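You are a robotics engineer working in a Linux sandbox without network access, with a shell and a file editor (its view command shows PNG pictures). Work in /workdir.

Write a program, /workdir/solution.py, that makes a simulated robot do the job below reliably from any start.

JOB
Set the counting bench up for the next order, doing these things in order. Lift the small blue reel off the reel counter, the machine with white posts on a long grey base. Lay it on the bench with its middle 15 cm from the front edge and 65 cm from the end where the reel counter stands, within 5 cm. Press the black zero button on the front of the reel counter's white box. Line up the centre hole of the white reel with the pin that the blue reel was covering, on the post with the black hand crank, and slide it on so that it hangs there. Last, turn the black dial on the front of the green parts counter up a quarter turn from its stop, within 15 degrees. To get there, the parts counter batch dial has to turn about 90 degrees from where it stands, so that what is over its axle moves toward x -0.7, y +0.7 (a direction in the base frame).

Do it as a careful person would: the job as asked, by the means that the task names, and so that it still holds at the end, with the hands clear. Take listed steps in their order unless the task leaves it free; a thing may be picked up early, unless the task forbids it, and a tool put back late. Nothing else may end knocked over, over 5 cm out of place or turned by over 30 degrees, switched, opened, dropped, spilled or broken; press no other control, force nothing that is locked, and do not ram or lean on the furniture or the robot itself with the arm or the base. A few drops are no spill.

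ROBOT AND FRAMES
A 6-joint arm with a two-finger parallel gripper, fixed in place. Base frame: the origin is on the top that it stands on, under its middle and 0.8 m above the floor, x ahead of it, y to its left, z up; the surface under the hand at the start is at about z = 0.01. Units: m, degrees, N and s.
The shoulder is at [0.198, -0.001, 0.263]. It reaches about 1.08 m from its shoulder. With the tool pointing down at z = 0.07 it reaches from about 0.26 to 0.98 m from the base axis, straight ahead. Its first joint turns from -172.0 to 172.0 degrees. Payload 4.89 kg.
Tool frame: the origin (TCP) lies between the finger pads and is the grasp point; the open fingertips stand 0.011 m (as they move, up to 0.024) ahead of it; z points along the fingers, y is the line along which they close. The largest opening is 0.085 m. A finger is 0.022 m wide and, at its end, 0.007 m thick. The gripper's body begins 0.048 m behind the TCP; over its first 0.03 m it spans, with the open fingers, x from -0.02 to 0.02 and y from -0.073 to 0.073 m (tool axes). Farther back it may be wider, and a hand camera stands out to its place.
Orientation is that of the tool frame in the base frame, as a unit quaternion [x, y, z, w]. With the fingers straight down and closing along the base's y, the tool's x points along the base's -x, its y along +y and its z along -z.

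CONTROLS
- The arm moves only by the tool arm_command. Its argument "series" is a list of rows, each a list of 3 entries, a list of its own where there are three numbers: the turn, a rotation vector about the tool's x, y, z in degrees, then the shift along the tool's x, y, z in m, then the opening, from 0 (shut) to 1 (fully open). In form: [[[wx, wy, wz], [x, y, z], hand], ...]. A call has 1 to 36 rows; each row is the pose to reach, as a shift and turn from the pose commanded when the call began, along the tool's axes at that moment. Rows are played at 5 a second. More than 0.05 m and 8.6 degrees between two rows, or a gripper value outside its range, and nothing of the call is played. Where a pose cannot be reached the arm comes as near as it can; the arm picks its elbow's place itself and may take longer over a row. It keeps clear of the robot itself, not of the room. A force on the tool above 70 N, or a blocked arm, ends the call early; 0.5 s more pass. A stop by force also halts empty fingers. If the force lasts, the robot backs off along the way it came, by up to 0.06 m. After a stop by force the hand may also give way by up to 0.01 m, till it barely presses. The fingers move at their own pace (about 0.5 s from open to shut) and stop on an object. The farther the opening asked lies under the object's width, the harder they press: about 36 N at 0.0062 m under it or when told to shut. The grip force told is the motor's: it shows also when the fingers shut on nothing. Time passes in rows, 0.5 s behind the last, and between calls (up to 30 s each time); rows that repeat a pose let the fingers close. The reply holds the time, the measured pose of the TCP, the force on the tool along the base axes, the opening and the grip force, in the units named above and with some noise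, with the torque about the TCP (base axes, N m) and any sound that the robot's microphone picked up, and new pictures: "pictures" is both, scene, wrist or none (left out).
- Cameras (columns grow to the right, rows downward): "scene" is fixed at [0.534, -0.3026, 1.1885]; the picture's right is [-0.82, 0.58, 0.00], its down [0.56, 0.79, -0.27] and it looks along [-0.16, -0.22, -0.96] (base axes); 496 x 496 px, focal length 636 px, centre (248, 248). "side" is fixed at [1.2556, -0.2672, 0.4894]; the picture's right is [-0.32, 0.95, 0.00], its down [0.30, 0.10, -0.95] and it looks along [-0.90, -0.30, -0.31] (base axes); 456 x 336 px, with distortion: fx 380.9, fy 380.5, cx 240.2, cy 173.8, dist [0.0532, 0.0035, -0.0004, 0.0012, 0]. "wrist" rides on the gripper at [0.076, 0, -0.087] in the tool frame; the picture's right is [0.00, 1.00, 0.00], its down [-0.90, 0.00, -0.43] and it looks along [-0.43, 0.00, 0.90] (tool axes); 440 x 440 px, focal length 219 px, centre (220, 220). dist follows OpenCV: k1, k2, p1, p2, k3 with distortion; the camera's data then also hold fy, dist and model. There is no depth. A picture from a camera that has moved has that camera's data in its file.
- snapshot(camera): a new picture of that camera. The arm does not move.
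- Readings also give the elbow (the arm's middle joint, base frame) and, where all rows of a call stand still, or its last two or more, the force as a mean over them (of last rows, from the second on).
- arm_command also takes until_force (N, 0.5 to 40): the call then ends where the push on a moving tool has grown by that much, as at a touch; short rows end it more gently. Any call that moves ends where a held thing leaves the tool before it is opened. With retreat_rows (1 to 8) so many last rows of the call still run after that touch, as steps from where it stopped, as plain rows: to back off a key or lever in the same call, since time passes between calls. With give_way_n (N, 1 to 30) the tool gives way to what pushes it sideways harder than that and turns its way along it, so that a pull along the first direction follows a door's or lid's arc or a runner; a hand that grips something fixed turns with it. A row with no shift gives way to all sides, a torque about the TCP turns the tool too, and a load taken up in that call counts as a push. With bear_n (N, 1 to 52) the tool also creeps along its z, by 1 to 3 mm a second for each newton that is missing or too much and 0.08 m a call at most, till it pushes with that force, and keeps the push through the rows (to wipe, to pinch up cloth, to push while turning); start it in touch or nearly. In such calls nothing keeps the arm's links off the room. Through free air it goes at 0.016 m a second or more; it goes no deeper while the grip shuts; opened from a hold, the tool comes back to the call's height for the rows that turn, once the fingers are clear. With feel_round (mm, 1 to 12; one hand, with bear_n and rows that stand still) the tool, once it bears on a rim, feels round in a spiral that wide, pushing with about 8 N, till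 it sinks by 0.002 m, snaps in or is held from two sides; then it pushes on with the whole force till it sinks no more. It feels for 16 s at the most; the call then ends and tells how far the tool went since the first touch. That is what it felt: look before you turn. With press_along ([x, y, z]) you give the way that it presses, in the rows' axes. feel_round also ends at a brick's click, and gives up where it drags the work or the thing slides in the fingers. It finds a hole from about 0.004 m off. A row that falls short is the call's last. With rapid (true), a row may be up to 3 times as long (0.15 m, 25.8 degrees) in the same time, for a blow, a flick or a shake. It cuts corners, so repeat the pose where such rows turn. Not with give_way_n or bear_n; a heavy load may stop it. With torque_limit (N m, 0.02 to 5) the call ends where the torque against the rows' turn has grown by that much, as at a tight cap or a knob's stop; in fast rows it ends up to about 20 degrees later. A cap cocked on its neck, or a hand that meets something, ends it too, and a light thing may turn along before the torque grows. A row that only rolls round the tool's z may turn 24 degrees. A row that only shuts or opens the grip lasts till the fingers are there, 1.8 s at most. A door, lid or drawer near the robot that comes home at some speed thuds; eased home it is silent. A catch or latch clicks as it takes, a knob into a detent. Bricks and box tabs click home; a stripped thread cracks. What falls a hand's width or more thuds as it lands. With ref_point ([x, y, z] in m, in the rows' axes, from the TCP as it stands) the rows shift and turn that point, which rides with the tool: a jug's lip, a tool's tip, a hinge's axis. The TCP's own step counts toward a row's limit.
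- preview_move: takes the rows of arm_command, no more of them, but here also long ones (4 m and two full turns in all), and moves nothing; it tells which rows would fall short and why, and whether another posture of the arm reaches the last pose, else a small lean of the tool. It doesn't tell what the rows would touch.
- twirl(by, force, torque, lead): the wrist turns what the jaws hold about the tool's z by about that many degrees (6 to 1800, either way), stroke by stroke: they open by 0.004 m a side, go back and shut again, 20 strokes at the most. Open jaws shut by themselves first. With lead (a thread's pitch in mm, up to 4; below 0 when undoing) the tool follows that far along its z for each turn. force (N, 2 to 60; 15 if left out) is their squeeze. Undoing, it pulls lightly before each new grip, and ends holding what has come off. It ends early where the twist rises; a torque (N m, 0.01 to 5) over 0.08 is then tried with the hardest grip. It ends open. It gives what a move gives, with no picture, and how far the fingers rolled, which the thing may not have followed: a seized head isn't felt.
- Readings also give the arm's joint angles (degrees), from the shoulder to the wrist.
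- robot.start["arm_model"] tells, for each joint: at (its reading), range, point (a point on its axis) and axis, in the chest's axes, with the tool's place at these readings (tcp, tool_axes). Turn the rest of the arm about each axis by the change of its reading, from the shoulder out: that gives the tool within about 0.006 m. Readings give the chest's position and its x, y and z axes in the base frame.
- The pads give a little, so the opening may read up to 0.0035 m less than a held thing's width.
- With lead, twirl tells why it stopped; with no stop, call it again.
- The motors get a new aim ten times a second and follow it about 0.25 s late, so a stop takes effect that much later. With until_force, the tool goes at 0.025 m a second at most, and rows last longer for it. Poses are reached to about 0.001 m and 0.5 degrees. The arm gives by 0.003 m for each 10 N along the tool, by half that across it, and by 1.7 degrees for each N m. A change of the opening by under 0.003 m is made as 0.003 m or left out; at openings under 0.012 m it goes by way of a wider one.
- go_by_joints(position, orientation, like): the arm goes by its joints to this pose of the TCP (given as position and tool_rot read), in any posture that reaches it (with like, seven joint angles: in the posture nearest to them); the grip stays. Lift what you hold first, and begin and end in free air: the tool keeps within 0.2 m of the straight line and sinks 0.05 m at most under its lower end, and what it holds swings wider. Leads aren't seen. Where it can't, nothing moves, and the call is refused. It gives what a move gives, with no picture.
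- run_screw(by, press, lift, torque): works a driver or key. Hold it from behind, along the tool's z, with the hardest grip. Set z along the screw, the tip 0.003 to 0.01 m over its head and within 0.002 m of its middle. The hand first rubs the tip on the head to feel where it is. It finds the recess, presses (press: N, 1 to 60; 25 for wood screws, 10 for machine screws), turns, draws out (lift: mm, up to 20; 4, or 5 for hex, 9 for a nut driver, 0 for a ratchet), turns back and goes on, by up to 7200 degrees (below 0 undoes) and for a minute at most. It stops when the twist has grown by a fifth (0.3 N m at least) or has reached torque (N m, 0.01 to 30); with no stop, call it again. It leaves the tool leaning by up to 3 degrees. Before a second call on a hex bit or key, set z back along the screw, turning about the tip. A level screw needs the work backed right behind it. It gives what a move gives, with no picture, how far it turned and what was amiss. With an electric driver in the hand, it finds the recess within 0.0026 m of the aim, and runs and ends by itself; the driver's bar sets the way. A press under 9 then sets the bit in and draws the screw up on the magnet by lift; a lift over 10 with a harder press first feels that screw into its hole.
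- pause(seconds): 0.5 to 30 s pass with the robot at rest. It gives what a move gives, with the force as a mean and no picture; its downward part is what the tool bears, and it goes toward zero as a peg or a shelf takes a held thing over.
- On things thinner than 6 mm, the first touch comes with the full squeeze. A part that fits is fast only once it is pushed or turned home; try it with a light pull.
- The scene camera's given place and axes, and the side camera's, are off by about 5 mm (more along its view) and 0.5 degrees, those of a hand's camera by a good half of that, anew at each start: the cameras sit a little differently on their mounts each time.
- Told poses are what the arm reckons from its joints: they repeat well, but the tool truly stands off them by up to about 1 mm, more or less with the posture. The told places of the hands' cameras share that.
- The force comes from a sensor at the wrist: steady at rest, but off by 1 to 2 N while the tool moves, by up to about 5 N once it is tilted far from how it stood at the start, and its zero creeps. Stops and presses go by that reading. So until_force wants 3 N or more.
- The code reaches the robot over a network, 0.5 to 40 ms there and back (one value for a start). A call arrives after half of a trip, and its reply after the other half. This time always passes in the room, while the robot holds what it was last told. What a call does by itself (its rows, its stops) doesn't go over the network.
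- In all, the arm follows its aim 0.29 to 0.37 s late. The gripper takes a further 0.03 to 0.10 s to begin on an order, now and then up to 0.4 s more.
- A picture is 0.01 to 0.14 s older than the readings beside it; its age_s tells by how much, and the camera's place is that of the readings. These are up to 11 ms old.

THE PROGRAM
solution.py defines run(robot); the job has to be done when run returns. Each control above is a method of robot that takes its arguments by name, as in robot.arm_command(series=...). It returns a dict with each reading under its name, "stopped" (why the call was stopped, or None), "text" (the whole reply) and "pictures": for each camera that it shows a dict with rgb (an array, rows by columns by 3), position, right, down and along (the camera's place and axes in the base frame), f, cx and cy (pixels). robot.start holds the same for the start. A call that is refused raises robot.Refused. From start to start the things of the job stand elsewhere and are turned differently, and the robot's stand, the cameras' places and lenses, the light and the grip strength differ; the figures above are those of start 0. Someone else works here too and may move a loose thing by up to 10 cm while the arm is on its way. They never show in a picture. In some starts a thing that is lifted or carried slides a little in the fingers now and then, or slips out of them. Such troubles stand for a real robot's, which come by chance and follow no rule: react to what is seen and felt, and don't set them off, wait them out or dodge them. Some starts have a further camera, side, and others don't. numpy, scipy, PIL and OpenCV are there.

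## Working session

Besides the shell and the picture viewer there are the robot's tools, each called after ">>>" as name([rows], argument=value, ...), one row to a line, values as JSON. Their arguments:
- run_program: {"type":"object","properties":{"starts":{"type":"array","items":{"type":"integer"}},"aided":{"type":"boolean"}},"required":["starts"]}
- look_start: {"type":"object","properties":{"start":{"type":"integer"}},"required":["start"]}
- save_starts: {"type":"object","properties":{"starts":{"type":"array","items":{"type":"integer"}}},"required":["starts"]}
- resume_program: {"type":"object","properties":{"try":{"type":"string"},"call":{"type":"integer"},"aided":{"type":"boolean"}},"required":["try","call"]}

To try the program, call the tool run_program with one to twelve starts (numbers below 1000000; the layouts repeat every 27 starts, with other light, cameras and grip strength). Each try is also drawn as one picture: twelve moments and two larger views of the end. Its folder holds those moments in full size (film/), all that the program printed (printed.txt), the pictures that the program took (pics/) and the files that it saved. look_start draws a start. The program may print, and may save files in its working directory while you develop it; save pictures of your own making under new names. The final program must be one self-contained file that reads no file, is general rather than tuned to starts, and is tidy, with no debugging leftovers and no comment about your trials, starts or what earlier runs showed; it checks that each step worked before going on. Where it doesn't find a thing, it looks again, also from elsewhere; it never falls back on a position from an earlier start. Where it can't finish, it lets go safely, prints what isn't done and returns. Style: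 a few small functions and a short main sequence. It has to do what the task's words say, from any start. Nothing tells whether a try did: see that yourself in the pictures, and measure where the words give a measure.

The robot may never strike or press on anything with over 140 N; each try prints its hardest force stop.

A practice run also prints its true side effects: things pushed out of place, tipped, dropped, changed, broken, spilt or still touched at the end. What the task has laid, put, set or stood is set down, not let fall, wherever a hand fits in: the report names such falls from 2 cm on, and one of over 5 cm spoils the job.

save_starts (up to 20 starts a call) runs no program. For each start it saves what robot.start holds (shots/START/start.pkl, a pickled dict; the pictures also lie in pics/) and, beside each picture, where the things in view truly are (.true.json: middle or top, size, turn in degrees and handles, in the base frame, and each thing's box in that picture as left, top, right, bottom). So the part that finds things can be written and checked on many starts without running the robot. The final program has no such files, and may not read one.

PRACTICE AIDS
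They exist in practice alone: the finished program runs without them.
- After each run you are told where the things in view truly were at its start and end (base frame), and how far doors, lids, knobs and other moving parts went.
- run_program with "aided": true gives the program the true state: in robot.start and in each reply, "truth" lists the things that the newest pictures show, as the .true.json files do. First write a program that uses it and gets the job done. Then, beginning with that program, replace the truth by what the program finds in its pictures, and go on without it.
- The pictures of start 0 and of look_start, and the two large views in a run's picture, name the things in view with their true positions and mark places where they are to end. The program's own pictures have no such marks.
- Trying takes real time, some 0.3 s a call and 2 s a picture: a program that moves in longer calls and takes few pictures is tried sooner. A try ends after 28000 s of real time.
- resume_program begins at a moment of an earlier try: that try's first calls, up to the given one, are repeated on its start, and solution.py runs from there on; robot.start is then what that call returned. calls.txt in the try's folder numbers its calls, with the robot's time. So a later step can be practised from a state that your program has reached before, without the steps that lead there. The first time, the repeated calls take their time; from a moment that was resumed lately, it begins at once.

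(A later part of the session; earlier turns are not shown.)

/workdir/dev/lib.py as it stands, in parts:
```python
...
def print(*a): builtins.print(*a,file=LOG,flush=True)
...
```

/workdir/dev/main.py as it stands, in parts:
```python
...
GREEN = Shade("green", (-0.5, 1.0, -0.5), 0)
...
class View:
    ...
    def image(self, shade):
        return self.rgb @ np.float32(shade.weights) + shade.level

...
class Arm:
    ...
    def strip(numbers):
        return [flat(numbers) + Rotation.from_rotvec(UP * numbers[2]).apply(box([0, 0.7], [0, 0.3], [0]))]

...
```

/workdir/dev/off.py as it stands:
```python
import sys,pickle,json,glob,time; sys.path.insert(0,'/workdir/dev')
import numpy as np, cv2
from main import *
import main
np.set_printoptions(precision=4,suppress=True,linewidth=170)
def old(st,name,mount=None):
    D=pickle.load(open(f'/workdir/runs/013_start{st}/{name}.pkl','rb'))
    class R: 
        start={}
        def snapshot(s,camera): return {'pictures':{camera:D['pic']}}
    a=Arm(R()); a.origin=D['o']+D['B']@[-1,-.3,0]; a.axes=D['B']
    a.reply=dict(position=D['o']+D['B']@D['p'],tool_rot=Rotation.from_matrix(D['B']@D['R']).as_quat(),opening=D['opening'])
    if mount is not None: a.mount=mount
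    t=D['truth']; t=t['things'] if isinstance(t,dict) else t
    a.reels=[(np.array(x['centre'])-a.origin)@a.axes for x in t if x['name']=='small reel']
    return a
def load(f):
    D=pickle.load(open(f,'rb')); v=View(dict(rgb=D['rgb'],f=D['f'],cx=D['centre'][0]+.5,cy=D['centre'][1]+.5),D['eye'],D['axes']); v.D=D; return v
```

```bash
cd /workdir && cat > dev/sum2.py <<'E'
import sys,re,glob,numpy as np
def nums(s): return [float(x) for x in re.findall(r'-?\d+\.\d*(?:e-?\d+)?',s.replace('float64','').replace('float32',''))]
for d in sys.argv[1:]:
    L=open(d+'/log.txt').read().split('\n'); g=lambda p:[nums(l.split('<',1)[-1]) for l in L if re.search(p,l)]
    f=lambda rows,k=1000:' '.join('('+','.join('%.0f'%(x*k) for x in r[:-1])+'|%.2f)'%r[-1] for r in rows)
    print(d[-9:],'sq',[round(r[-1],2) for r in g(r'\* fit square')],'cal',f(g(r'best_fit calib')[:1]),'post',f(g(r'best_fit find_on_post')),'round',f(g(r'\* fit find_round')))
    print('    lying',f(g(r'\* fit see_lying')))
    print('    hold',[np.round(np.array(r)*1e3,1).tolist() for r in g(r'\* measure_hold')],[round(r[-1],2) for r in g(r'fit measure_hold')],'hangs',f(g(r'\* fit hangs')),'dial',['%.0f|%.2f'%((r[3]+90)%180-90,r[4]) for r in g('best_fit find_dial')],'feel',sum('felt' in l or 'feel' in l for l in L),'heard',[l.split()[1].split('<')[0]+':'+w for l in L for w in('thud','crack') if w in l and l[:6].strip()[:1].isdigit()])
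E
python3 dev/sum2.py runs/016*; grep -A8 "\* measure_hold" runs/016_start106/log.txt | cut -c1-200
cat > /tmp/m.py <<'E'
import sys; sys.path.insert(0,'/workdir/dev')
from off import *
ims=[]
for f in('runs/016_start100/v04.pkl','runs/016_start100/v06.pkl','runs/016_start100/v08.pkl'):
    v=load(f); green=v.image(GREEN); mask=cv2.medianBlur(np.uint8(green>0.4*np.percentile(green,90)),5)
    top=max(cv2.findContours(mask,0,2)[0],key=cv2.contourArea); H=cv2.approxPolyDP(cv2.convexHull(top),2,True)
    im=v.rgb[:,:,::-1].astype(np.uint8).copy(); cv2.drawContours(im,[top],0,(0,255,255),1); cv2.polylines(im,[H],True,(0,0,255),1); ims.append(im)
cv2.imwrite('/tmp/g.png',np.hstack(ims))
E
python3 /tmp/m.py
```

```text
_start100 sq [0.47, 0.12, 0.1, 0.47] cal (-0,0,-2|0.89) post (597,420,244,-14,-356|0.91) round (598,463,220|0.90) (378,389,71|0.77)
    lying (399,158|1.00) (671,38|0.81) (650,149|0.88) (399,158|1.00) (399,158|0.89) (439,39|0.87) (650,148|1.00)
    hold [[-57.7, 0.0, 55.4]] [0.6] hangs (598,449,218|0.79) dial ['-67|0.59', '20|0.58'] feel 0 heard []
_start101 sq [0.49, 0.14, 0.12, 0.46] cal (2,-3,-3|0.88) post (592,420,243,-9,-353|0.99) round (592,464,218|0.85) (374,386,71|0.81)
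    lying (413,219|1.00) (670,39|0.88) (649,147|0.89) (413,219|1.00) (412,218|0.89) (439,39|0.88) (649,148|1.00)
    hold [[-56.3, -0.0, 57.7]] [0.61] hangs (594,448,217|0.79) dial ['-67|0.58', '20|0.60'] feel 0 heard []
_start102 sq [0.47, 0.12, 0.08, 0.47] cal (0,3,-5|0.90) post (599,420,243,-10,-355|1.00) round (599,462,220|0.87) (380,388,71|0.79)
    lying (417,140|1.00) (669,39|0.88) (649,147|0.88) (417,140|1.00) (417,140|0.89) (440,38|0.88) (649,147|1.00)
    hold [[-53.1, 0.0, 49.3]] [0.61] hangs (599,449,218|0.80) dial ['-67|0.63', '21|0.59'] feel 0 heard []
_start103 sq [0.47, 0.12, 0.1, 0.47] cal (-0,2,2|0.88) post (611,419,246,-20,-363|0.96) round (612,463,222|0.85) (392,390,72|0.80)
    lying (419,178|1.00) (671,40|0.81) (650,149|0.80) (419,178|0.92) (421,180|0.65) (439,39|0.71) (649,148|1.00)
    hold [[-51.5, -0.0, 46.6]] [0.52] hangs (611,449,220|0.86) dial ['-66|0.60', '20|0.59'] feel 0 heard []
_start104 sq [0.49, 0.11, 0.11, 0.46] cal (1,-2,2|0.88) post (597,420,244,-20,-360|0.98) round (597,464,220|0.85) (378,389,72|0.78)
    lying (405,187|1.00) (671,39|0.77) (651,150|0.72) (405,187|1.00) (404,188|0.81) (439,38|0.82) (652,150|1.00)
    hold [[-53.4, -0.0, 48.7]] [0.53] hangs (598,449,218|0.78) dial ['-66|0.60', '20|0.59'] feel 0 heard []
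_start105 sq [0.47, 0.12, 0.11, 0.47] cal (-3,-0,1|0.88) post (585,419,241,-21,-355|0.97) round (585,463,218|0.81) (366,387,70|0.71)
    lying (409,269|1.00) (670,40|0.75) (650,149|0.78) (409,269|1.00) (406,269|0.82) (439,38|0.88) (652,150|1.00)
    hold [[-54.5, 0.0, 51.5]] [0.54] hangs (586,448,216|0.82) dial ['-67|0.61', '21|0.61'] feel 0 heard []
_start106 sq [0.47, 0.12, 0.1, 0.47] cal (2,4,-2|0.89) post (600,419,244,-13,-358|0.98) round (600,463,219|0.83) (381,388,71|0.79)
    lying (415,149|1.00) (672,38|0.82) (650,150|0.86) (415,149|1.00) (415,149|0.89) (439,39|0.88) (651,150|1.00)
    hold [[-53.4, -0.0, 48.8]] [0.57] hangs (601,448,218|0.79) dial ['-67|0.59', '19|0.59'] feel 0 heard []
_start107 sq [0.47, 0.11, 0.12, 0.46] cal (-1,-0,0|0.91) post (598,420,244,-16,-359|0.98) round (598,463,220|0.83) (379,389,71|0.80)
    lying (421,153|1.00) (670,39|0.84) (650,148|0.81) (421,153|1.00) (421,154|0.88) (440,38|0.85) (650,148|1.00)
    hold [[-52.0, -0.0, 49.8]] [0.51] hangs (598,449,218|0.87) dial ['-67|0.62', '20|0.61'] feel 0 heard []
   * measure_hold thread<hang_white [-0.0534 -0.      0.0488]
 125.6 thread<hang_white [0.5996 0.3643 0.2909] F [-0.8 -0.1 -0.9] o 0.0168 q -91 27 0 82 -34 -58 -35   
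 130.1 thread<hang_white [0.6003 0.4547 0.2927] F [-0.9 -1.4 -0.7] o 0.0173 q -98 35 0 70 -43 -53 -42 stopped in row 10: the force on the tool changed by as much as was ask  
 131.0 thread<hang_white [0.5995 0.4508 0.2922] F [-1.  -0.1 -1. ] o 0.0173 q -98 35 0 70 -42 -54 -42   
 132.3 thread<hang_white [0.5994 0.4507 0.2922] F [-1.  -0.1 -0.3] o 0.0293 q -98 35 0 70 -42 -54 -42   
 134.0 thread<hang_white [0.5999 0.4506 0.3628] F [-1.1  0.1 -0.2] o 0.0293 q -98 33 0 63 -52 -54 -42   
 136.3 hangs<hang_white [0.6305 0.2525 0.3599] F [ 0.4 -0.3  0.1] o 0.0853 q -62 10 0 99 -8 -115 13   
 137.8 hangs<hang_white [0.6604 0.2633 0.2687] F [ 1.1 -0.4 -0.1] o 0.0853 q -62 14 0 112 13 -121 12   
   LOOK v23 hangs<hang_white
```

View /tmp/g.png

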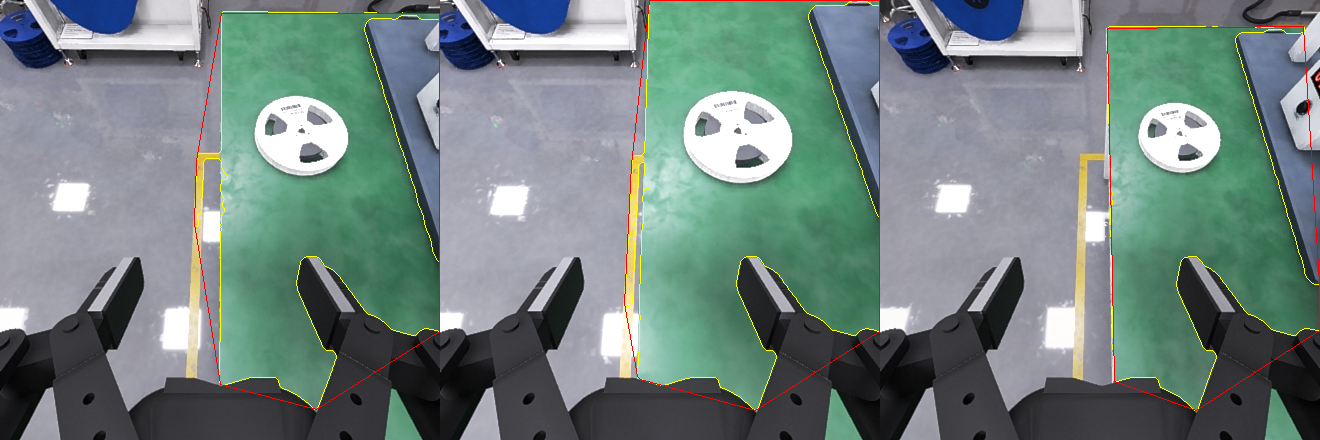

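```bash
cd /workdir && cat dev/main.py
```

```text
"""Sets the counting bench up: blue reel off, zero button, white reel on, batch dial.

Places are given in a bench frame that is measured in the pictures. Its origin is the front corner at
the reel counter's end; U runs along the front edge, V toward the back and UP away from the top.
"""
from collections import namedtuple
from contextlib import suppress
from itertools import product

import cv2
import numpy as np
from scipy.ndimage import gaussian_filter1d, map_coordinates
from scipy.optimize import least_squares
from scipy.spatial.transform import Rotation

U, V, UP = np.eye(3)
GOAL = np.array([0.65, 0.15, 0.0])        # where the blue reel is to lie
RADIUS, THICK = 0.089, 0.0174             # of both reels
HOLD = np.array([-0.052, 0.0, 0.048])     # middle of a gripped reel, in the tool frame
INSET = 0.038                             # a reel this far inside the edge overhangs enough to be gripped
PIN_LENGTH, POST_HEIGHT = 0.075, 0.25
TRIES = 4

# A shade is a weighted sum of red, green and blue plus a level; it is positive on things of its colour.
Shade = namedtuple("Shade", "name weights level")
BLUE = Shade("blue", (0.0, -1.0, 1.0), -30)
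WHITE = Shade("white", (1.0, -0.4, 0.0), -60)
GREEN = Shade("green", (-0.5, 1.0, -0.5), 0)
BLACK = Shade("black", (-0.33, -0.34, -0.33), 120)
BRIGHT = Shade("bright", (0.33, 0.34, 0.33), 0)


class Trouble(Exception):
    """A step did not work."""


class Slipped(Trouble):
    """A reel has left the fingers."""


# ---------------------------------------------------------------- geometry

def unit(vector):
    return np.asarray(vector, float) / np.linalg.norm(vector)


def flat(point):
    return np.array([point[0], point[1], 0.0])


def aim(z, x=UP):
    """Tool axes with the fingers along z and the camera's side toward x."""
    z = unit(z)
    x = unit(x - z * (x @ z))
    return np.c_[x, np.cross(z, x), z]


def heading(turn, dip):
    """The direction `turn` degrees left of V and `dip` degrees below level."""
    turn, dip = np.radians([turn, dip])
    return np.array([-np.sin(turn) * np.cos(dip), np.cos(turn) * np.cos(dip), -np.sin(dip)])


def sideways(normal):
    """Tool axes that take a reel with this normal by its two faces."""
    z = heading(70, 0)
    z = z - normal * (z @ normal)
    return aim(z, np.cross(normal, z))


def circle(middle, normal, radius, count=72):
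    a = unit(np.cross(normal, U))
    turn = np.linspace(0, 2 * np.pi, count, endpoint=False)[:, None]
    return middle + radius * (np.cos(turn) * a + np.sin(turn) * np.cross(normal, a))


def cylinder(face, axis, radius, length):
    return np.r_[circle(face, axis, radius), circle(face + axis * length, axis, radius)]


def box(*spans):
    return np.array(list(product(*spans)))


def reel_shape(middle, normal):
    return [cylinder(middle - normal * THICK / 2, normal, RADIUS, THICK)]


def hub_shape(face):
    return [cylinder(face, V, 0.029, 0.005)]


def button_shape(face):
    return [cylinder(face, V, 0.0104, 0.011), circle(face + V * 0.006, V, 0.0143)]


def dial_shape(foot, angle):
    """A round foot on the panel and a fin that leans `angle` degrees clockwise from upright."""
    fin = box([-0.0045, 0.0045], [-0.004, -0.023], [-0.014, 0.014])
    return [cylinder(foot, V, 0.0147, -0.004), foot + Rotation.from_rotvec(V * angle, degrees=True).apply(fin)]


OVERVIEW = (np.array([0.67, 0.17, 0.30]), aim(heading(90, 40)))


# ---------------------------------------------------------------- pictures

class View:
    """A picture and the place of its camera."""

    def __init__(self, picture, eye, axes):
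        self.rgb, self.eye, self.axes = picture["rgb"].astype(np.float32), eye, axes
        self.f, self.centre = picture["f"], np.array([picture["cx"], picture["cy"]]) - 0.5

    def image(self, shade):
        return self.rgb @ np.float32(shade.weights) + shade.level

    def project(self, points):
        local = (points - self.eye) @ self.axes
        return self.centre + self.f * local[..., :2] / np.maximum(local[..., 2:], 0.01)

    def on_bench(self, pixels):
        rays = np.c_[(pixels - self.centre) / self.f, np.ones(len(pixels))] @ self.axes.T
        return self.eye - rays * self.eye[2] / np.minimum(rays[:, 2:], -0.05)


def sample(image, pixels):
    return map_coordinates(image, [pixels[..., 1], pixels[..., 0]], order=1, cval=np.nan)


def spot(view, shade, near, normal, span, radius=RADIUS, slack=0.14):
    """Searches a plane, `span` around `near`, for a disc. Gives its middle and the share of rim seen."""
    ring, steps = circle(0, normal, 1, 32), np.arange(-span, span, radius / 10)
    places = (near + steps[:, None, None] * ring[0] + steps[:, None] * ring[8]).reshape(-1, 1, 3)
    image = view.image(shade).clip(0)
    inner, outer = (sample(image, view.project(places + ring * radius * k)) for k in (1 - slack, 1 + slack))
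    scores = np.nan_to_num((inner - outer) / 35).clip(-1, 1).mean(1)
    return places[scores.argmax(), 0], scores.max()


def outline_misses(view, image, points, reach):
    """Finds the edges within `reach` pixels of a convex body's outline. Gives a function that tells,
    for another placing of the body's points, by how many pixels its outline misses these edges."""
    pixels = view.project(points)
    hull = cv2.convexHull(pixels.astype(np.float32), returnPoints=False)[:, 0]
    hull = np.r_[hull, hull[0]]
    run = np.r_[0, np.linalg.norm(np.diff(pixels[hull], axis=0), axis=1).cumsum()]
    at = np.interp(np.linspace(0, run[-1], 120, endpoint=False), run, np.arange(len(hull)))
    first, second, share = hull[at.astype(int)], hull[at.astype(int) + 1], at[:, None] % 1
    side = pixels[second] - pixels[first]
    out = side[:, ::-1] * [1, -1] / np.linalg.norm(side, axis=1, keepdims=True)

    def outline(pixels):
        return pixels[first] * (1 - share) + pixels[second] * share

    steps = np.arange(-reach - 2, reach + 2.01, 0.25)
    profiles = sample(image, outline(pixels)[:, None] + out[:, None] * steps[:, None])
    drop = np.nan_to_num(-4 * gaussian_filter1d(profiles, 3, order=1, mode="nearest"))
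    peak = (drop * np.exp(-(steps / reach / 2) ** 2))[:, 8:-8].argmax(1)[:, None] + np.arange(4, 13)
    weights = np.take_along_axis(drop, peak, 1).clip(1e-3)
    edges = outline(pixels) + out * np.average(steps[peak], 1, weights ** 3)[:, None]
    clear = weights[:, 4] > 4
    return lambda points: ((outline(view.project(points)) - edges) * out).sum(1)[clear]


def fit(shape, guess, views, shade, reaches=(10, 5, 3, 2)):
    """Adjusts the numbers of shape(numbers), a list of convex bodies, till their outlines lie on the
    edges in the views. Gives the numbers and the share of the outlines that then lies on an edge."""
    numbers, images = np.array(guess, float), [view.image(shade) for view in views]
    for reach in reaches:
        tests = [(k, outline_misses(view, image, body, reach))
                 for view, image in zip(views, images) for k, body in enumerate(shape(numbers))]

        def misses(numbers):
            bodies = shape(numbers)
            return np.concatenate([test(bodies[k]) for k, test in tests])

        if len(misses(numbers)) < 20:
            return numbers, 0.0
        numbers = least_squares(misses, numbers, loss="cauchy", f_scale=reach / 4, x_scale="jac", max_nfev=30).x
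    return numbers, np.sum(np.abs(misses(numbers)) < 1) / (120 * len(tests))


def best_fit(shape, guesses, *arguments):
    return max((fit(shape, guess, *arguments) for guess in guesses), key=lambda result: result[1])


# ---------------------------------------------------------------- the arm

class Arm:
    """The robot, moved and looked through in the bench frame."""

    def __init__(self, robot):
        self.robot, self.reply = robot, robot.start
        self.origin, self.axes = np.zeros(3), np.eye(3)
        self.hand, self.holding = 1.0, False
        self.mount = np.zeros(3)          # how far the hand camera is off its told place, in the tool frame

    @property
    def at(self):
        return (np.array(self.reply["position"]) - self.origin) @ self.axes

    @property
    def tool(self):
        return self.axes.T @ Rotation.from_quat(self.reply["tool_rot"]).as_matrix()

    def reframe(self, origin, along):
        """Moves the bench frame to a new origin and direction of U, both given in the present one."""
        self.origin = self.origin + self.axes @ flat(origin)
        self.axes = self.axes @ np.c_[along, np.cross(UP, along), UP]

    def look(self, camera="wrist"):
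        picture = self.robot.snapshot(camera=camera)["pictures"][camera]
        eye = (np.array(picture["position"]) - self.origin) @ self.axes
        axes = self.axes.T @ np.c_[picture["right"], picture["down"], picture["along"]]
        return View(picture, eye + self.tool @ self.mount * (camera == "wrist"), axes)

    def row(self, at, tool):
        turn = Rotation.from_matrix(self.tool.T @ tool).as_rotvec(degrees=True)
        return np.array([turn, (at - self.at) @ self.tool])

    def play(self, rows, **guard):
        self.reply = self.robot.arm_command(series=[[*row.tolist(), self.hand] for row in rows], **guard)
        if self.holding and self.reply["opening"] < THICK / 2:
            self.holding = False
            raise Slipped("a reel slipped out of the fingers")

    def move(self, at=None, tool=None, hand=None, step=0.04, **guard):
        """Goes straight to a pose and tells if it arrived. Without a guard, not arriving is trouble."""
        at, tool = self.at if at is None else at, self.tool if tool is None else tool
        self.hand = self.hand if hand is None else hand
        whole = self.row(at, tool)
        count = int(np.ceil(max(1, np.linalg.norm(whole[0]) / 7.5, np.linalg.norm(whole[1]) / step)))
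        self.play([whole * min(k / count, 1) for k in range(1, count + 1 + (not guard))], **guard)
        turn, shift = np.linalg.norm(self.row(at, tool), axis=1)
        arrived = not self.reply["stopped"] and shift < 0.006 and turn < 4
        if not arrived and not guard:
            raise Trouble(f"the arm did not arrive ({self.reply['stopped'] or 'out of reach'})")
        return arrived

    def shift(self, by, **options):
        return self.move(self.at + by, **options)

    def swing(self, at, tool):
        """Goes to a pose by the joints, with the wrist turned over as all the work needs it."""
        place = self.origin + self.axes @ at
        self.reply = self.robot.go_by_joints(
            position=place.tolist(), orientation=Rotation.from_matrix(self.axes @ tool).as_quat().tolist(),
            like=[np.degrees(np.arctan2(place[1], place[0])), 15, 0, 90, -30, -80, 0])
        self.move(at, tool, hand=1)

    def rise(self):
        """Goes up and to the overview pose."""
        self.shift(UP * max(0, 0.2 - self.at[2]))
        self.move(*OVERVIEW, hand=1)


# ---------------------------------------------------------------- finding things

def first_sight(arm):
    """The blue reel's rough place in the base frame; the arm draws back if it hides the reel."""
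    for _ in range(TRIES):
        for camera in ("scene", "wrist"):
            place, score = spot(arm.look(camera), BLUE, UP * POST_HEIGHT, UP, 1.0)
            if score > 0.55:
                return place
        arm.move(0.7 * flat(arm.at) + 0.3 * 0.35 * unit(flat(arm.at)) + UP * (arm.at[2] + 0.05))
    raise Trouble("the blue reel was not found")


def calibrate(arm):
    """Corrects the hand camera's place by where the open finger pads show. Tells if that worked."""
    half = arm.reply["opening"] / 2
    pads = [box([-0.011, 0.011], [side * half, side * (half + 0.0013)], [-0.0265, 0.0105]) for side in (-1, 1)]
    at, tool = arm.at, arm.tool
    offset, score = best_fit(lambda offset: [at + (pad + offset) @ tool.T for pad in pads],
                             [(0, 0, z) for z in np.linspace(-0.009, 0.009, 7)], [arm.look()], BLACK)
    if score > 0.75:
        arm.mount = arm.mount - offset
    return score > 0.75


def square_up(arm):
    """Puts the bench frame on the front corner of the green top. Tells if the edges were clear."""
    view = arm.look()
    green = view.image(GREEN)
    mask = cv2.medianBlur(np.uint8(green > 0.4 * np.percentile(green, 90)), 5)
    top = max(cv2.findContours(mask, cv2.RETR_EXTERNAL, cv2.CHAIN_APPROX_SIMPLE)[0], key=cv2.contourArea)
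    corners = view.on_bench(cv2.approxPolyDP(cv2.convexHull(top), 2, True)[:, 0])
    sides = corners - np.roll(corners, -1, 0)
    front = sides[:, 0].argmax()
    along = unit(sides[front])
    corner = corners[front] + along * ((corners - corners[front]) @ along).min()

    def strip(numbers):
        return [flat(numbers) + Rotation.from_rotvec(UP * numbers[2]).apply(box([0, 0.7], [0, 0.3], [0]))]

    numbers, score = fit(strip, [*corner[:2], np.arctan2(along[1], along[0])], [view], GREEN)
    if score > 0.33:
        arm.reframe(numbers, np.array([np.cos(numbers[2]), np.sin(numbers[2]), 0]))
    return score > 0.33


def survey(arm):
    """Measures the bench frame and the hand camera. Gives the blue reel's rough place."""
    blue = first_sight(arm)
    arm.reframe(blue, unit(-flat(blue)))
    arm.swing(np.array([0.15, -0.25, 0.4]), aim(heading(105, 45)))
    if not square_up(arm):
        arm.shift(UP * 0.08 - V * 0.05)
        if not square_up(arm):
            raise Trouble("the bench's front corner was not found")
    for station in ([0.7, 0.0, 0.25], [0.66, 0.03, 0.2], [0.74, -0.02, 0.3]):     # the edge between the fingers
        arm.move(np.array(station), aim(heading(90, 45)))
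        if calibrate(arm) and square_up(arm):
            return (blue - arm.origin) @ arm.axes
    raise Trouble("the bench and the fingers could not be measured")


def looks(arm, near, stations):
    """Yields views from all the stations (offset from `near`, tool axes), each time from a bit elsewhere."""
    for nudge in (0, [0.02, -0.02, 0.02], [-0.02, -0.03, 0.04]):
        views = []
        for offset, tool in stations:
            arm.move(near + offset + nudge, tool)
            views.append(arm.look())
        yield views


def find_on_post(arm, near):
    """The middle and normal of the blue reel, or None if it isn't up on the reel counter."""
    arm.move(near + [0.12, -0.2, 0.13], aim(heading(90, 45)), hand=1)
    for views in looks(arm, near, [([0.1, -0.02, 0.13], aim(heading(90, 45))),
                                   ([0.09, -0.13, 0.05], aim(heading(45, 20)))]):
        place, _ = spot(views[0], BLUE, near, UP, 0.12)
        numbers, score = best_fit(lambda x: reel_shape(x[:3], unit([*x[3:], 1])),
                                  [(*place, 0, lean) for lean in (-0.35, 0, 0.35)], views, BLUE, (20, 10, 5, 3, 2))
        if score > 0.65 and numbers[2] > POST_HEIGHT / 2:
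            return numbers[:3], unit([*numbers[3:], 1])
    return None


def see_lying(view, shade, near, span):
    """The place of a reel that lies on the bench, or None."""
    place, _ = spot(view, shade, flat(near) + UP * THICK * 0.7, UP, span)
    numbers, score = fit(lambda x: reel_shape(flat(x) + UP * THICK / 2, UP), place[:2], [view], shade)
    return flat(numbers) if score > 0.45 else None


def search_lying(arm, shade):
    """Looks the bench over for a lying reel."""
    arm.rise()
    for offset, turn in ((0, 90), ([0.0, 0.0, 0.05], 60), ([0.15, -0.02, 0.05], 90), ([-0.15, 0.0, 0.05], 90)):
        arm.move(OVERVIEW[0] + offset, aim(heading(turn, 45)))
        place = see_lying(arm.look(), shade, GOAL, 0.5)
        if place is not None:
            return place
    raise Trouble(f"the {shade.name} reel was not found on the bench")


def find_round(arm, name, shape, radius, near, stations):
    """The middle of the face of a round black part that points to the front."""
    for views in looks(arm, near, stations):
        place, _ = spot(views[0], BLACK, near, V, 0.06, radius, 0.45)
        face, score = fit(shape, place, views, BLACK)
        if score > 0.5 and np.linalg.norm(face - place) < 0.03:
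            return face
    raise Trouble(f"the {name} was not found")


def dial_pose(foot, angle, back=0.0):
    """The hand on the dial's fin when this stands at `angle`, or `back` from there."""
    fin = np.array([np.sin(np.radians(angle)), 0, np.cos(np.radians(angle))])
    z = V * np.cos(np.radians(35)) - fin * np.sin(np.radians(35))
    return foot - V * 0.0245 - z * (0.016 + back), aim(z, fin)


def find_dial(arm, near):
    """The foot of the dial's axle and its fin's angle from upright, between -90 and 90 degrees."""
    stations = [([-0.015, -0.1, 0.07], dial_pose(near, -10)[1]), ([-0.02, -0.09, 0.025], dial_pose(near, -30)[1])]
    for views in looks(arm, near, stations):
        place, _ = spot(views[1], BLACK, near, V, 0.05, 0.0147, 0.35)
        numbers, score = best_fit(lambda x: dial_shape(x[:3], x[3]),
                                  [(*place, angle) for angle in range(-90, 90, 30)], views, BLACK, (8, 5, 3, 2))
        if score > 0.45 and np.linalg.norm(numbers[:3] - near) < 0.08:
            return numbers[:3], (numbers[3] + 90) % 180 - 90
    raise Trouble("the dial was not found")


def measure_hold(arm, hold):
    """Where the white reel's middle is in the tool frame, seen edge-on over the green top.
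    The flanges' tips give its place across the view, and their width its distance."""
    view, at, tool = arm.look(), arm.at, arm.tool
    eye, across = view.eye - tool[:, 1] * ((view.eye - at) @ tool[:, 1]), tool[:, 1]
    to_middle = (at + tool @ hold - eye) @ tool
    tip = np.arctan2(-to_middle[0], to_middle[2]) - np.arcsin(RADIUS / np.linalg.norm(to_middle))
    angles = tip + np.radians(np.arange(-12, 12, 0.05))[:, None]
    rays = tool[:, 2] * np.cos(angles) - tool[:, 0] * np.sin(angles)
    flanges = np.linspace(0.005, 0.01, 11)[:, None] * [-1, 1]
    profile = sample(view.image(WHITE), view.project(eye + rays * 0.165 + flanges[..., None, None] * across))
    ray = rays[gaussian_filter1d(profile.max(0).sum(0), 5, order=1).argmax()]
    start = eye + np.cross(ray, across) * RADIUS + ray * ((at + tool @ hold - eye) @ ray)
    numbers, score = fit(lambda x: reel_shape(start + ray * x[0] + across * x[1], across), (0, 0), [view],
                         BRIGHT, (3, 2, 1.5))
    return (start + ray * numbers[0] - at) @ tool if score > 0.35 else hold


# ---------------------------------------------------------------- handling reels

def over(place, height):
    """The pose with the fingertips this high over a lying reel; over its near side if it lies far off."""
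    tool = aim(heading(60, 35))
    return place + [max(0, 0.37 - place[0]), 0, THICK + height] - tool @ [-0.011, 0, 0.024], tool


def hover(arm, shade, place):
    """Goes over a lying reel, following it if it has been moved, and gives its place."""
    for _ in range(TRIES):
        arm.move(*over(place + 0.03 * U, 0.08), hand=1)
        seen = see_lying(arm.look(), shade, place, 0.15)
        if seen is not None and np.linalg.norm(seen - place) < 0.02:
            return seen
        place = search_lying(arm, shade) if seen is None else seen
    raise Trouble(f"the {shade.name} reel could not be located")


def slide(arm, shade, place, goal, tolerance):
    """Slides a lying reel to the goal with the fingertips on its middle, and gives where it then lies."""
    for _ in range(TRIES + 1):
        place = hover(arm, shade, place)
        if np.linalg.norm(place - goal) < tolerance:
            return place
        arm.move(*over(place, 0.025), hand=0.3)
        arm.move(*over(place, -0.006), until_force=4)
        if arm.reply["stopped"]:
            for leg in (U * (goal - place), V * (goal - place)):
                if np.linalg.norm(leg) > 0.001:
                    arm.shift(leg, step=0.012, bear_n=10, press_along=(-UP @ arm.tool).tolist())
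            place = goal
        arm.shift(UP * 0.02, until_force=30)
    raise Trouble(f"the {shade.name} reel could not be slid into place")


def grip(arm, middle, normal):
    """From right before a reel, takes it by its faces. Tells if it is held."""
    if arm.move(middle - arm.tool @ HOLD, step=0.01, until_force=6):
        arm.move(hand=0)
        arm.holding = abs(arm.reply["opening"] - THICK) < 0.004
    if not arm.holding:
        withdraw(arm, normal)
    return arm.holding


def withdraw(arm, normal):
    """Lets go of a reel and draws the hand off it and up."""
    arm.holding = False
    arm.move(hand=0.45)
    arm.shift(-0.065 * arm.tool[:, 2], step=0.02)
    arm.shift(0.1 * normal)


def take_from_post(arm, middle, normal):
    tool = sideways(normal)
    before = middle - tool @ HOLD - 0.07 * tool[:, 2]
    arm.move(before + 0.06 * normal, tool, hand=0.45)
    arm.move(before)
    if grip(arm, middle, normal):
        arm.shift(0.025 * normal, step=0.01)
        arm.shift(-0.19 * V, step=0.025)
    return arm.holding


def take_from_bench(arm, shade, u):
    """Slides a reel part way over the front edge, at u, takes it there and lifts it over the bench."""
    place = slide(arm, shade, search_lying(arm, shade), np.array([u, INSET, 0]), 0.005)
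    middle, tool = place + UP * THICK / 2, sideways(UP)
    before = middle - tool @ HOLD - 0.065 * tool[:, 2]
    arm.move(before + [0, 0.08, 0.11], tool, hand=0.45)
    arm.move(before + 0.1 * UP)
    arm.move(before)
    if grip(arm, middle, UP):
        arm.shift(0.085 * UP, step=0.02)
        arm.shift(0.1 * V, step=0.025)
    else:
        arm.shift(0.1 * V)
    return arm.holding


def set_down(arm, u):
    """Lays the held reel down at u, with the fingers beyond the front edge, and gives its place."""
    place, tool = np.array([u, INSET, 0]), sideways(UP)
    down = place + UP * THICK / 2 - tool @ HOLD
    arm.move(down + [0, 0.1, 0.1], tool, step=0.025)
    arm.move(down + 0.085 * UP, step=0.025)
    arm.move(down + 0.025 * UP, step=0.02)
    arm.move(down - 0.005 * UP, until_force=3)
    withdraw(arm, UP)
    arm.shift(0.1 * V)
    return place


def thread(arm, hub):
    """Slides the held white reel onto the pin and lets it go. Tells if it went on."""
    tool, hold = aim(heading(90, 43)), HOLD
    arm.move(hub + [-0.05, -0.27, -0.02] - tool @ hold, tool, step=0.02)
    for _ in range(TRIES):
        arm.move(hub + [-0.02, -0.2, 0] - tool @ hold, step=0.02)
        hold = measure_hold(arm, hold)
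        home = hub - V * THICK / 2 - tool @ hold
        arm.move(home - V * (PIN_LENGTH + 0.015), tool, step=0.02)
        arm.move(home + V * 0.006, step=0.01, until_force=8, give_way_n=3)
        if (home - arm.at) @ V > PIN_LENGTH - 0.015:
            arm.play([np.zeros((2, 3))] * 2, bear_n=8, feel_round=7, press_along=(V @ arm.tool).tolist())
            if (home - arm.at) @ V < PIN_LENGTH - 0.006:
                arm.shift(V * ((home - arm.at) @ V + 0.006), step=0.01, until_force=8, give_way_n=3)
        if (home - arm.at) @ V < 0.015:
            arm.shift(-0.004 * V, until_force=30)
            arm.holding = False
            arm.move(hand=0.35)
            arm.shift(0.07 * UP, step=0.02)
            return True
        arm.shift(V * ((home - arm.at) @ V - PIN_LENGTH - 0.02), step=0.01, until_force=20, give_way_n=3)
    return False


def hangs(arm, hub):
    """Looks whether the white reel hangs on the pin."""
    arm.move(hub + [0.03, -0.21, 0.14], aim(heading(45, 25)), hand=1)
    for views in looks(arm, hub, [([0.06, -0.2, 0.05], aim(heading(40, 20)))]):
        middle, score = fit(lambda x: reel_shape(x, V), hub - V * 0.012, views, BRIGHT)
        if score > 0.3 and np.linalg.norm(np.cross(middle - hub, V)) < 0.012:
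            return True
    return False


# ---------------------------------------------------------------- the steps

def lay_blue(arm, post):
    for _ in range(TRIES):
        try:
            reel = find_on_post(arm, post)
            if take_from_post(arm, *reel) if reel else take_from_bench(arm, BLUE, GOAL[0]):
                place = set_down(arm, GOAL[0] + 0.02)
                break
        except Slipped:
            pass
        arm.rise()
    else:
        raise Trouble("the blue reel could not be carried")
    white = search_lying(arm, WHITE)
    if np.linalg.norm(white - GOAL) < 2 * RADIUS + 0.01:
        slide(arm, WHITE, white, np.array([GOAL[0] - 0.22, white[1], 0]), 0.02)
    slide(arm, BLUE, place, GOAL, 0.01)


def find_hub(arm, post):
    """The black disc at the foot of the pin that the blue reel was covering."""
    arm.move(*OVERVIEW, hand=1)
    return find_round(arm, "pin", hub_shape, 0.029, post + [0, 0.04, -0.03],
                      [([0.03, -0.18, 0.04], aim(heading(35, 25))), ([0.055, -0.07, 0.06], aim(heading(80, 40)))])


def press_zero(arm, hub):
    tool = aim(heading(35, 25))
    arm.move(hub + [0, -0.26, 0.04], tool, hand=0)
    face = find_round(arm, "zero button", button_shape, 0.012, hub + [-0.22, -0.075, -0.15],
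                      [([0.055, -0.15, 0.06], tool), ([0.01, -0.085, 0.015], tool)])
    touching = face - tool @ [0.009, 0.007, 0.024]
    for force in (15, 25, 40):
        arm.move(touching - 0.02 * V)
        arm.move(touching + 0.025 * V, until_force=force)
        clicked = "click" in str(arm.reply.get("heard"))
        arm.move(touching - 0.03 * V, until_force=30)
        if clicked:
            arm.move(touching + [0.05, -0.15, 0.1])
            return
    raise Trouble("the zero button did not click")


def hang_white(arm, hub):
    u = GOAL[0] - 0.21
    for _ in range(TRIES):
        with suppress(Slipped):
            if take_from_bench(arm, WHITE, u):
                if not thread(arm, hub):
                    set_down(arm, u)
                elif hangs(arm, hub):
                    return
    raise Trouble("the white reel does not hang on the pin")


def turn_dial(arm, hub):
    near = hub + [0.355, -0.095, -0.155]
    arm.move(near + [-0.08, -0.13, 0.12], dial_pose(near, -10)[1], hand=0.5)
    foot, angle = find_dial(arm, near)
    target = angle + 90
    for _ in range(TRIES):
        entry = np.clip(angle, target - 60, target - 10)     # the closing jaws take up the rest
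        arm.move(*dial_pose(foot, entry, 0.03), hand=0.5)
        arm.move(*dial_pose(foot, entry), step=0.01, until_force=5)
        arm.move(hand=0)
        if arm.reply["opening"] > 0.004:
            arm.play([arm.row(*dial_pose(foot, a)) for a in np.linspace(entry, target, 13)[1:]])
        arm.move(hand=0.5)
        arm.shift(0.008 * (UP - V))
        arm.move(*dial_pose(foot, -10, 0.03))
        foot, angle = find_dial(arm, foot)
        if abs(angle - target) < 8:
            arm.move(foot + [-0.08, -0.13, 0.12], dial_pose(foot, -10)[1])
            return
    raise Trouble("the dial does not stand at a quarter turn")


def check_blue(arm):
    """Puts the blue reel back if it has been moved meanwhile."""
    place = search_lying(arm, BLUE)
    if np.linalg.norm(place - GOAL) > 0.03:
        slide(arm, BLUE, place, GOAL, 0.01)
        arm.rise()


def let_go(arm):
    """Lays down what is held and clears the hand."""
    with suppress(Trouble, arm.robot.Refused):
        if arm.holding:
            set_down(arm, GOAL[0] - 0.21)
        arm.shift(-0.03 * arm.tool[:, 2], hand=0.5, until_force=10)
        arm.shift(0.08 * UP, until_force=10)


def run(robot):
    arm = Arm(robot)
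    left = ["lay the blue reel on the bench", "press the zero button", "hang the white reel on the pin",
            "turn the dial", "check that the blue reel is still in place"]
    try:
        post = survey(arm)
        lay_blue(arm, post)
        left.pop(0)
        hub = find_hub(arm, post)
        for step in (press_zero, hang_white, turn_dial):
            step(arm, hub)
            left.pop(0)
        check_blue(arm)
        print("The bench is set up.")
    except (Trouble, robot.Refused) as trouble:
        let_go(arm)
        print(f"Stopped: {trouble}. Not done: {'; '.join(left)}.")
```

```bash
cd /workdir && cat dev/trace.py dev/off.py dev/sum2.py dev/vv.py; ls runs | tail -30
```

```text
# ================= dev tracing (not part of the final program) =================
import pickle as _pk, builtins as _b, sys as _sys
np.set_printoptions(precision=4, suppress=True, linewidth=170)
_LOG = open('log.txt', 'w'); _S = {'n': 0, 'arm': None}
def _log(*a): _b.print(*a, file=_LOG, flush=True)
def _who(k=2):
    f = _sys._getframe(k); names = []
    while f and len(names) < 2:
        n = f.f_code.co_name
        if n not in ('move', 'shift', '_play', '<genexpr>', 'best_fit', '_wrap', 'looks'): names.append(n)
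        f = f.f_back
    return '<'.join(names)
def _truth(arm, r):
    t = r.get('truth')
    if t is None: return []
    t = t['things'] if isinstance(t, dict) else t
    return [(np.array(x['centre']) - arm.origin) @ arm.axes for x in t if x['name'] == 'small reel']
_play0 = Arm.play
def _play(self, rows, **g):
    try: _play0(self, rows, **g)
    finally:
        r = self.reply; extra = ''
        if self.holding and r.get('truth'):
            c = min(_truth(self, r), key=lambda c: np.linalg.norm(c - self.at)); extra = 'HELD %s' % ((c - self.at) @ self.tool)
        _log('%6.1f' % r['time_s'], _who(), self.at, 'F', (np.array(r['contact_force']) @ self.axes).round(1), 'o', r['opening'], 'q', ' '.join('%.0f' % q for q in r['joint angles']), (r['stopped'] or '')[:70], r.get('heard') or '', extra)
        if 'feel_round' in g: _log(r['text'][-400:])
Arm.play = _play
_look0 = Arm.look
def _look(self, camera='wrist'):
    v = _look0(self, camera); _S['n'] += 1; _S['arm'] = self
    _pk.dump(dict(rgb=v.rgb.astype(np.uint8), eye=v.eye, axes=v.axes, f=v.f, centre=v.centre, at=self.at, tool=self.tool, origin=self.origin, frame=self.axes, mount=self.mount, opening=self.reply['opening'], who=_who()), open('v%02d.pkl' % _S['n'], 'wb'))
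    _log('   LOOK v%02d' % _S['n'], _who()); return v
Arm.look = _look
def _traced(name):
    f = globals()[name]
    def _wrap(*a, **k):
        r = f(*a, **k)
        if not (name == 'fit' and _sys._getframe(1).f_code.co_name == '<genexpr>'): _log('   *', name, _who(), r)
        return r
    globals()[name] = _wrap
for _n in ('spot', 'fit', 'best_fit', 'measure_hold'): _traced(_n)
_survey0 = survey
def survey(arm):
    r = _survey0(arm); _log('   FRAME', arm.origin, np.degrees(np.arctan2(arm.axes[1, 0], arm.axes[0, 0])), 'mid', arm.origin + arm.axes @ [1, .3, 0], 'mount', arm.mount, 'post', r); return r
import sys,pickle,json,glob,time; sys.path.insert(0,'/workdir/dev')
import numpy as np, cv2
from main import *
import main
np.set_printoptions(precision=4,suppress=True,linewidth=170)
def old(st,name,mount=None):
    D=pickle.load(open(f'/workdir/runs/013_start{st}/{name}.pkl','rb'))
    class R: 
        start={}
        def snapshot(s,camera): return {'pictures':{camera:D['pic']}}
    a=Arm(R()); a.origin=D['o']+D['B']@[-1,-.3,0]; a.axes=D['B']
    a.reply=dict(position=D['o']+D['B']@D['p'],tool_rot=Rotation.from_matrix(D['B']@D['R']).as_quat(),opening=D['opening'])
    if mount is not None: a.mount=mount
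    t=D['truth']; t=t['things'] if isinstance(t,dict) else t
    a.reels=[(np.array(x['centre'])-a.origin)@a.axes for x in t if x['name']=='small reel']
    return a
def load(f):
    D=pickle.load(open(f,'rb')); v=View(dict(rgb=D['rgb'],f=D['f'],cx=D['centre'][0]+.5,cy=D['centre'][1]+.5),D['eye'],D['axes']); v.D=D; return v
import sys,re,glob,numpy as np
def nums(s): return [float(x) for x in re.findall(r'-?\d+\.\d*(?:e-?\d+)?',s.replace('float64','').replace('float32',''))]
for d in sys.argv[1:]:
    L=open(d+'/log.txt').read().split('\n'); g=lambda p:[nums(l.split('<',1)[-1]) for l in L if re.search(p,l)]
    f=lambda rows,k=1000:' '.join('('+','.join('%.0f'%(x*k) for x in r[:-1])+'|%.2f)'%r[-1] for r in rows)
    print(d[-9:],'sq',[round(r[-1],2) for r in g(r'\* fit square')],'cal',f(g(r'best_fit calib')[:1]),'post',f(g(r'best_fit find_on_post')),'round',f(g(r'\* fit find_round')))
    print('    lying',f(g(r'\* fit see_lying')))
    print('    hold',[np.round(np.array(r)*1e3,1).tolist() for r in g(r'\* measure_hold')],[round(r[-1],2) for r in g(r'fit measure_hold')],'hangs',f(g(r'\* fit hangs')),'dial',['%.0f|%.2f'%((r[3]+90)%180-90,r[4]) for r in g('best_fit find_dial')],'feel',sum('felt' in l or 'feel' in l for l in L),'heard',[l.split()[1].split('<')[0]+':'+w for l in L for w in('thud','crack') if w in l and l[:6].strip()[:1].isdigit()])
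import sys,cv2,numpy as np,pickle
out='/tmp/g.png'; cols=int(sys.argv[1]); sz=int(sys.argv[2]); ims=[]
for f in sys.argv[3:]:
    im=pickle.load(open(f,'rb'))['rgb'][:,:,::-1]; k=sz/max(im.shape[:2]); im=cv2.resize(im,(sz,sz),interpolation=cv2.INTER_CUBIC if k>1 else cv2.INTER_AREA)
    cv2.putText(im,f[-24:],(4,14),0,0.45,(0,0,255),1); ims.append(im)
while len(ims)%cols: ims.append(np.zeros_like(ims[0]))
cv2.imwrite(out,np.vstack([np.hstack(ims[i:i+cols]) for i in range(0,len(ims),cols)]))
004_start0
005_start0
006_start0
007_start0
008_start0
009_start0
010_start0
011_start0
012_start0
012_start1
012_start3
012_start8
013_start1
013_start12
013_start17
013_start24
013_start3
013_start8
014_start1
014_start8
015_start1
015_start8
016_start100
016_start101
016_start102
016_start103
016_start104
016_start105
016_start106
016_start107
```

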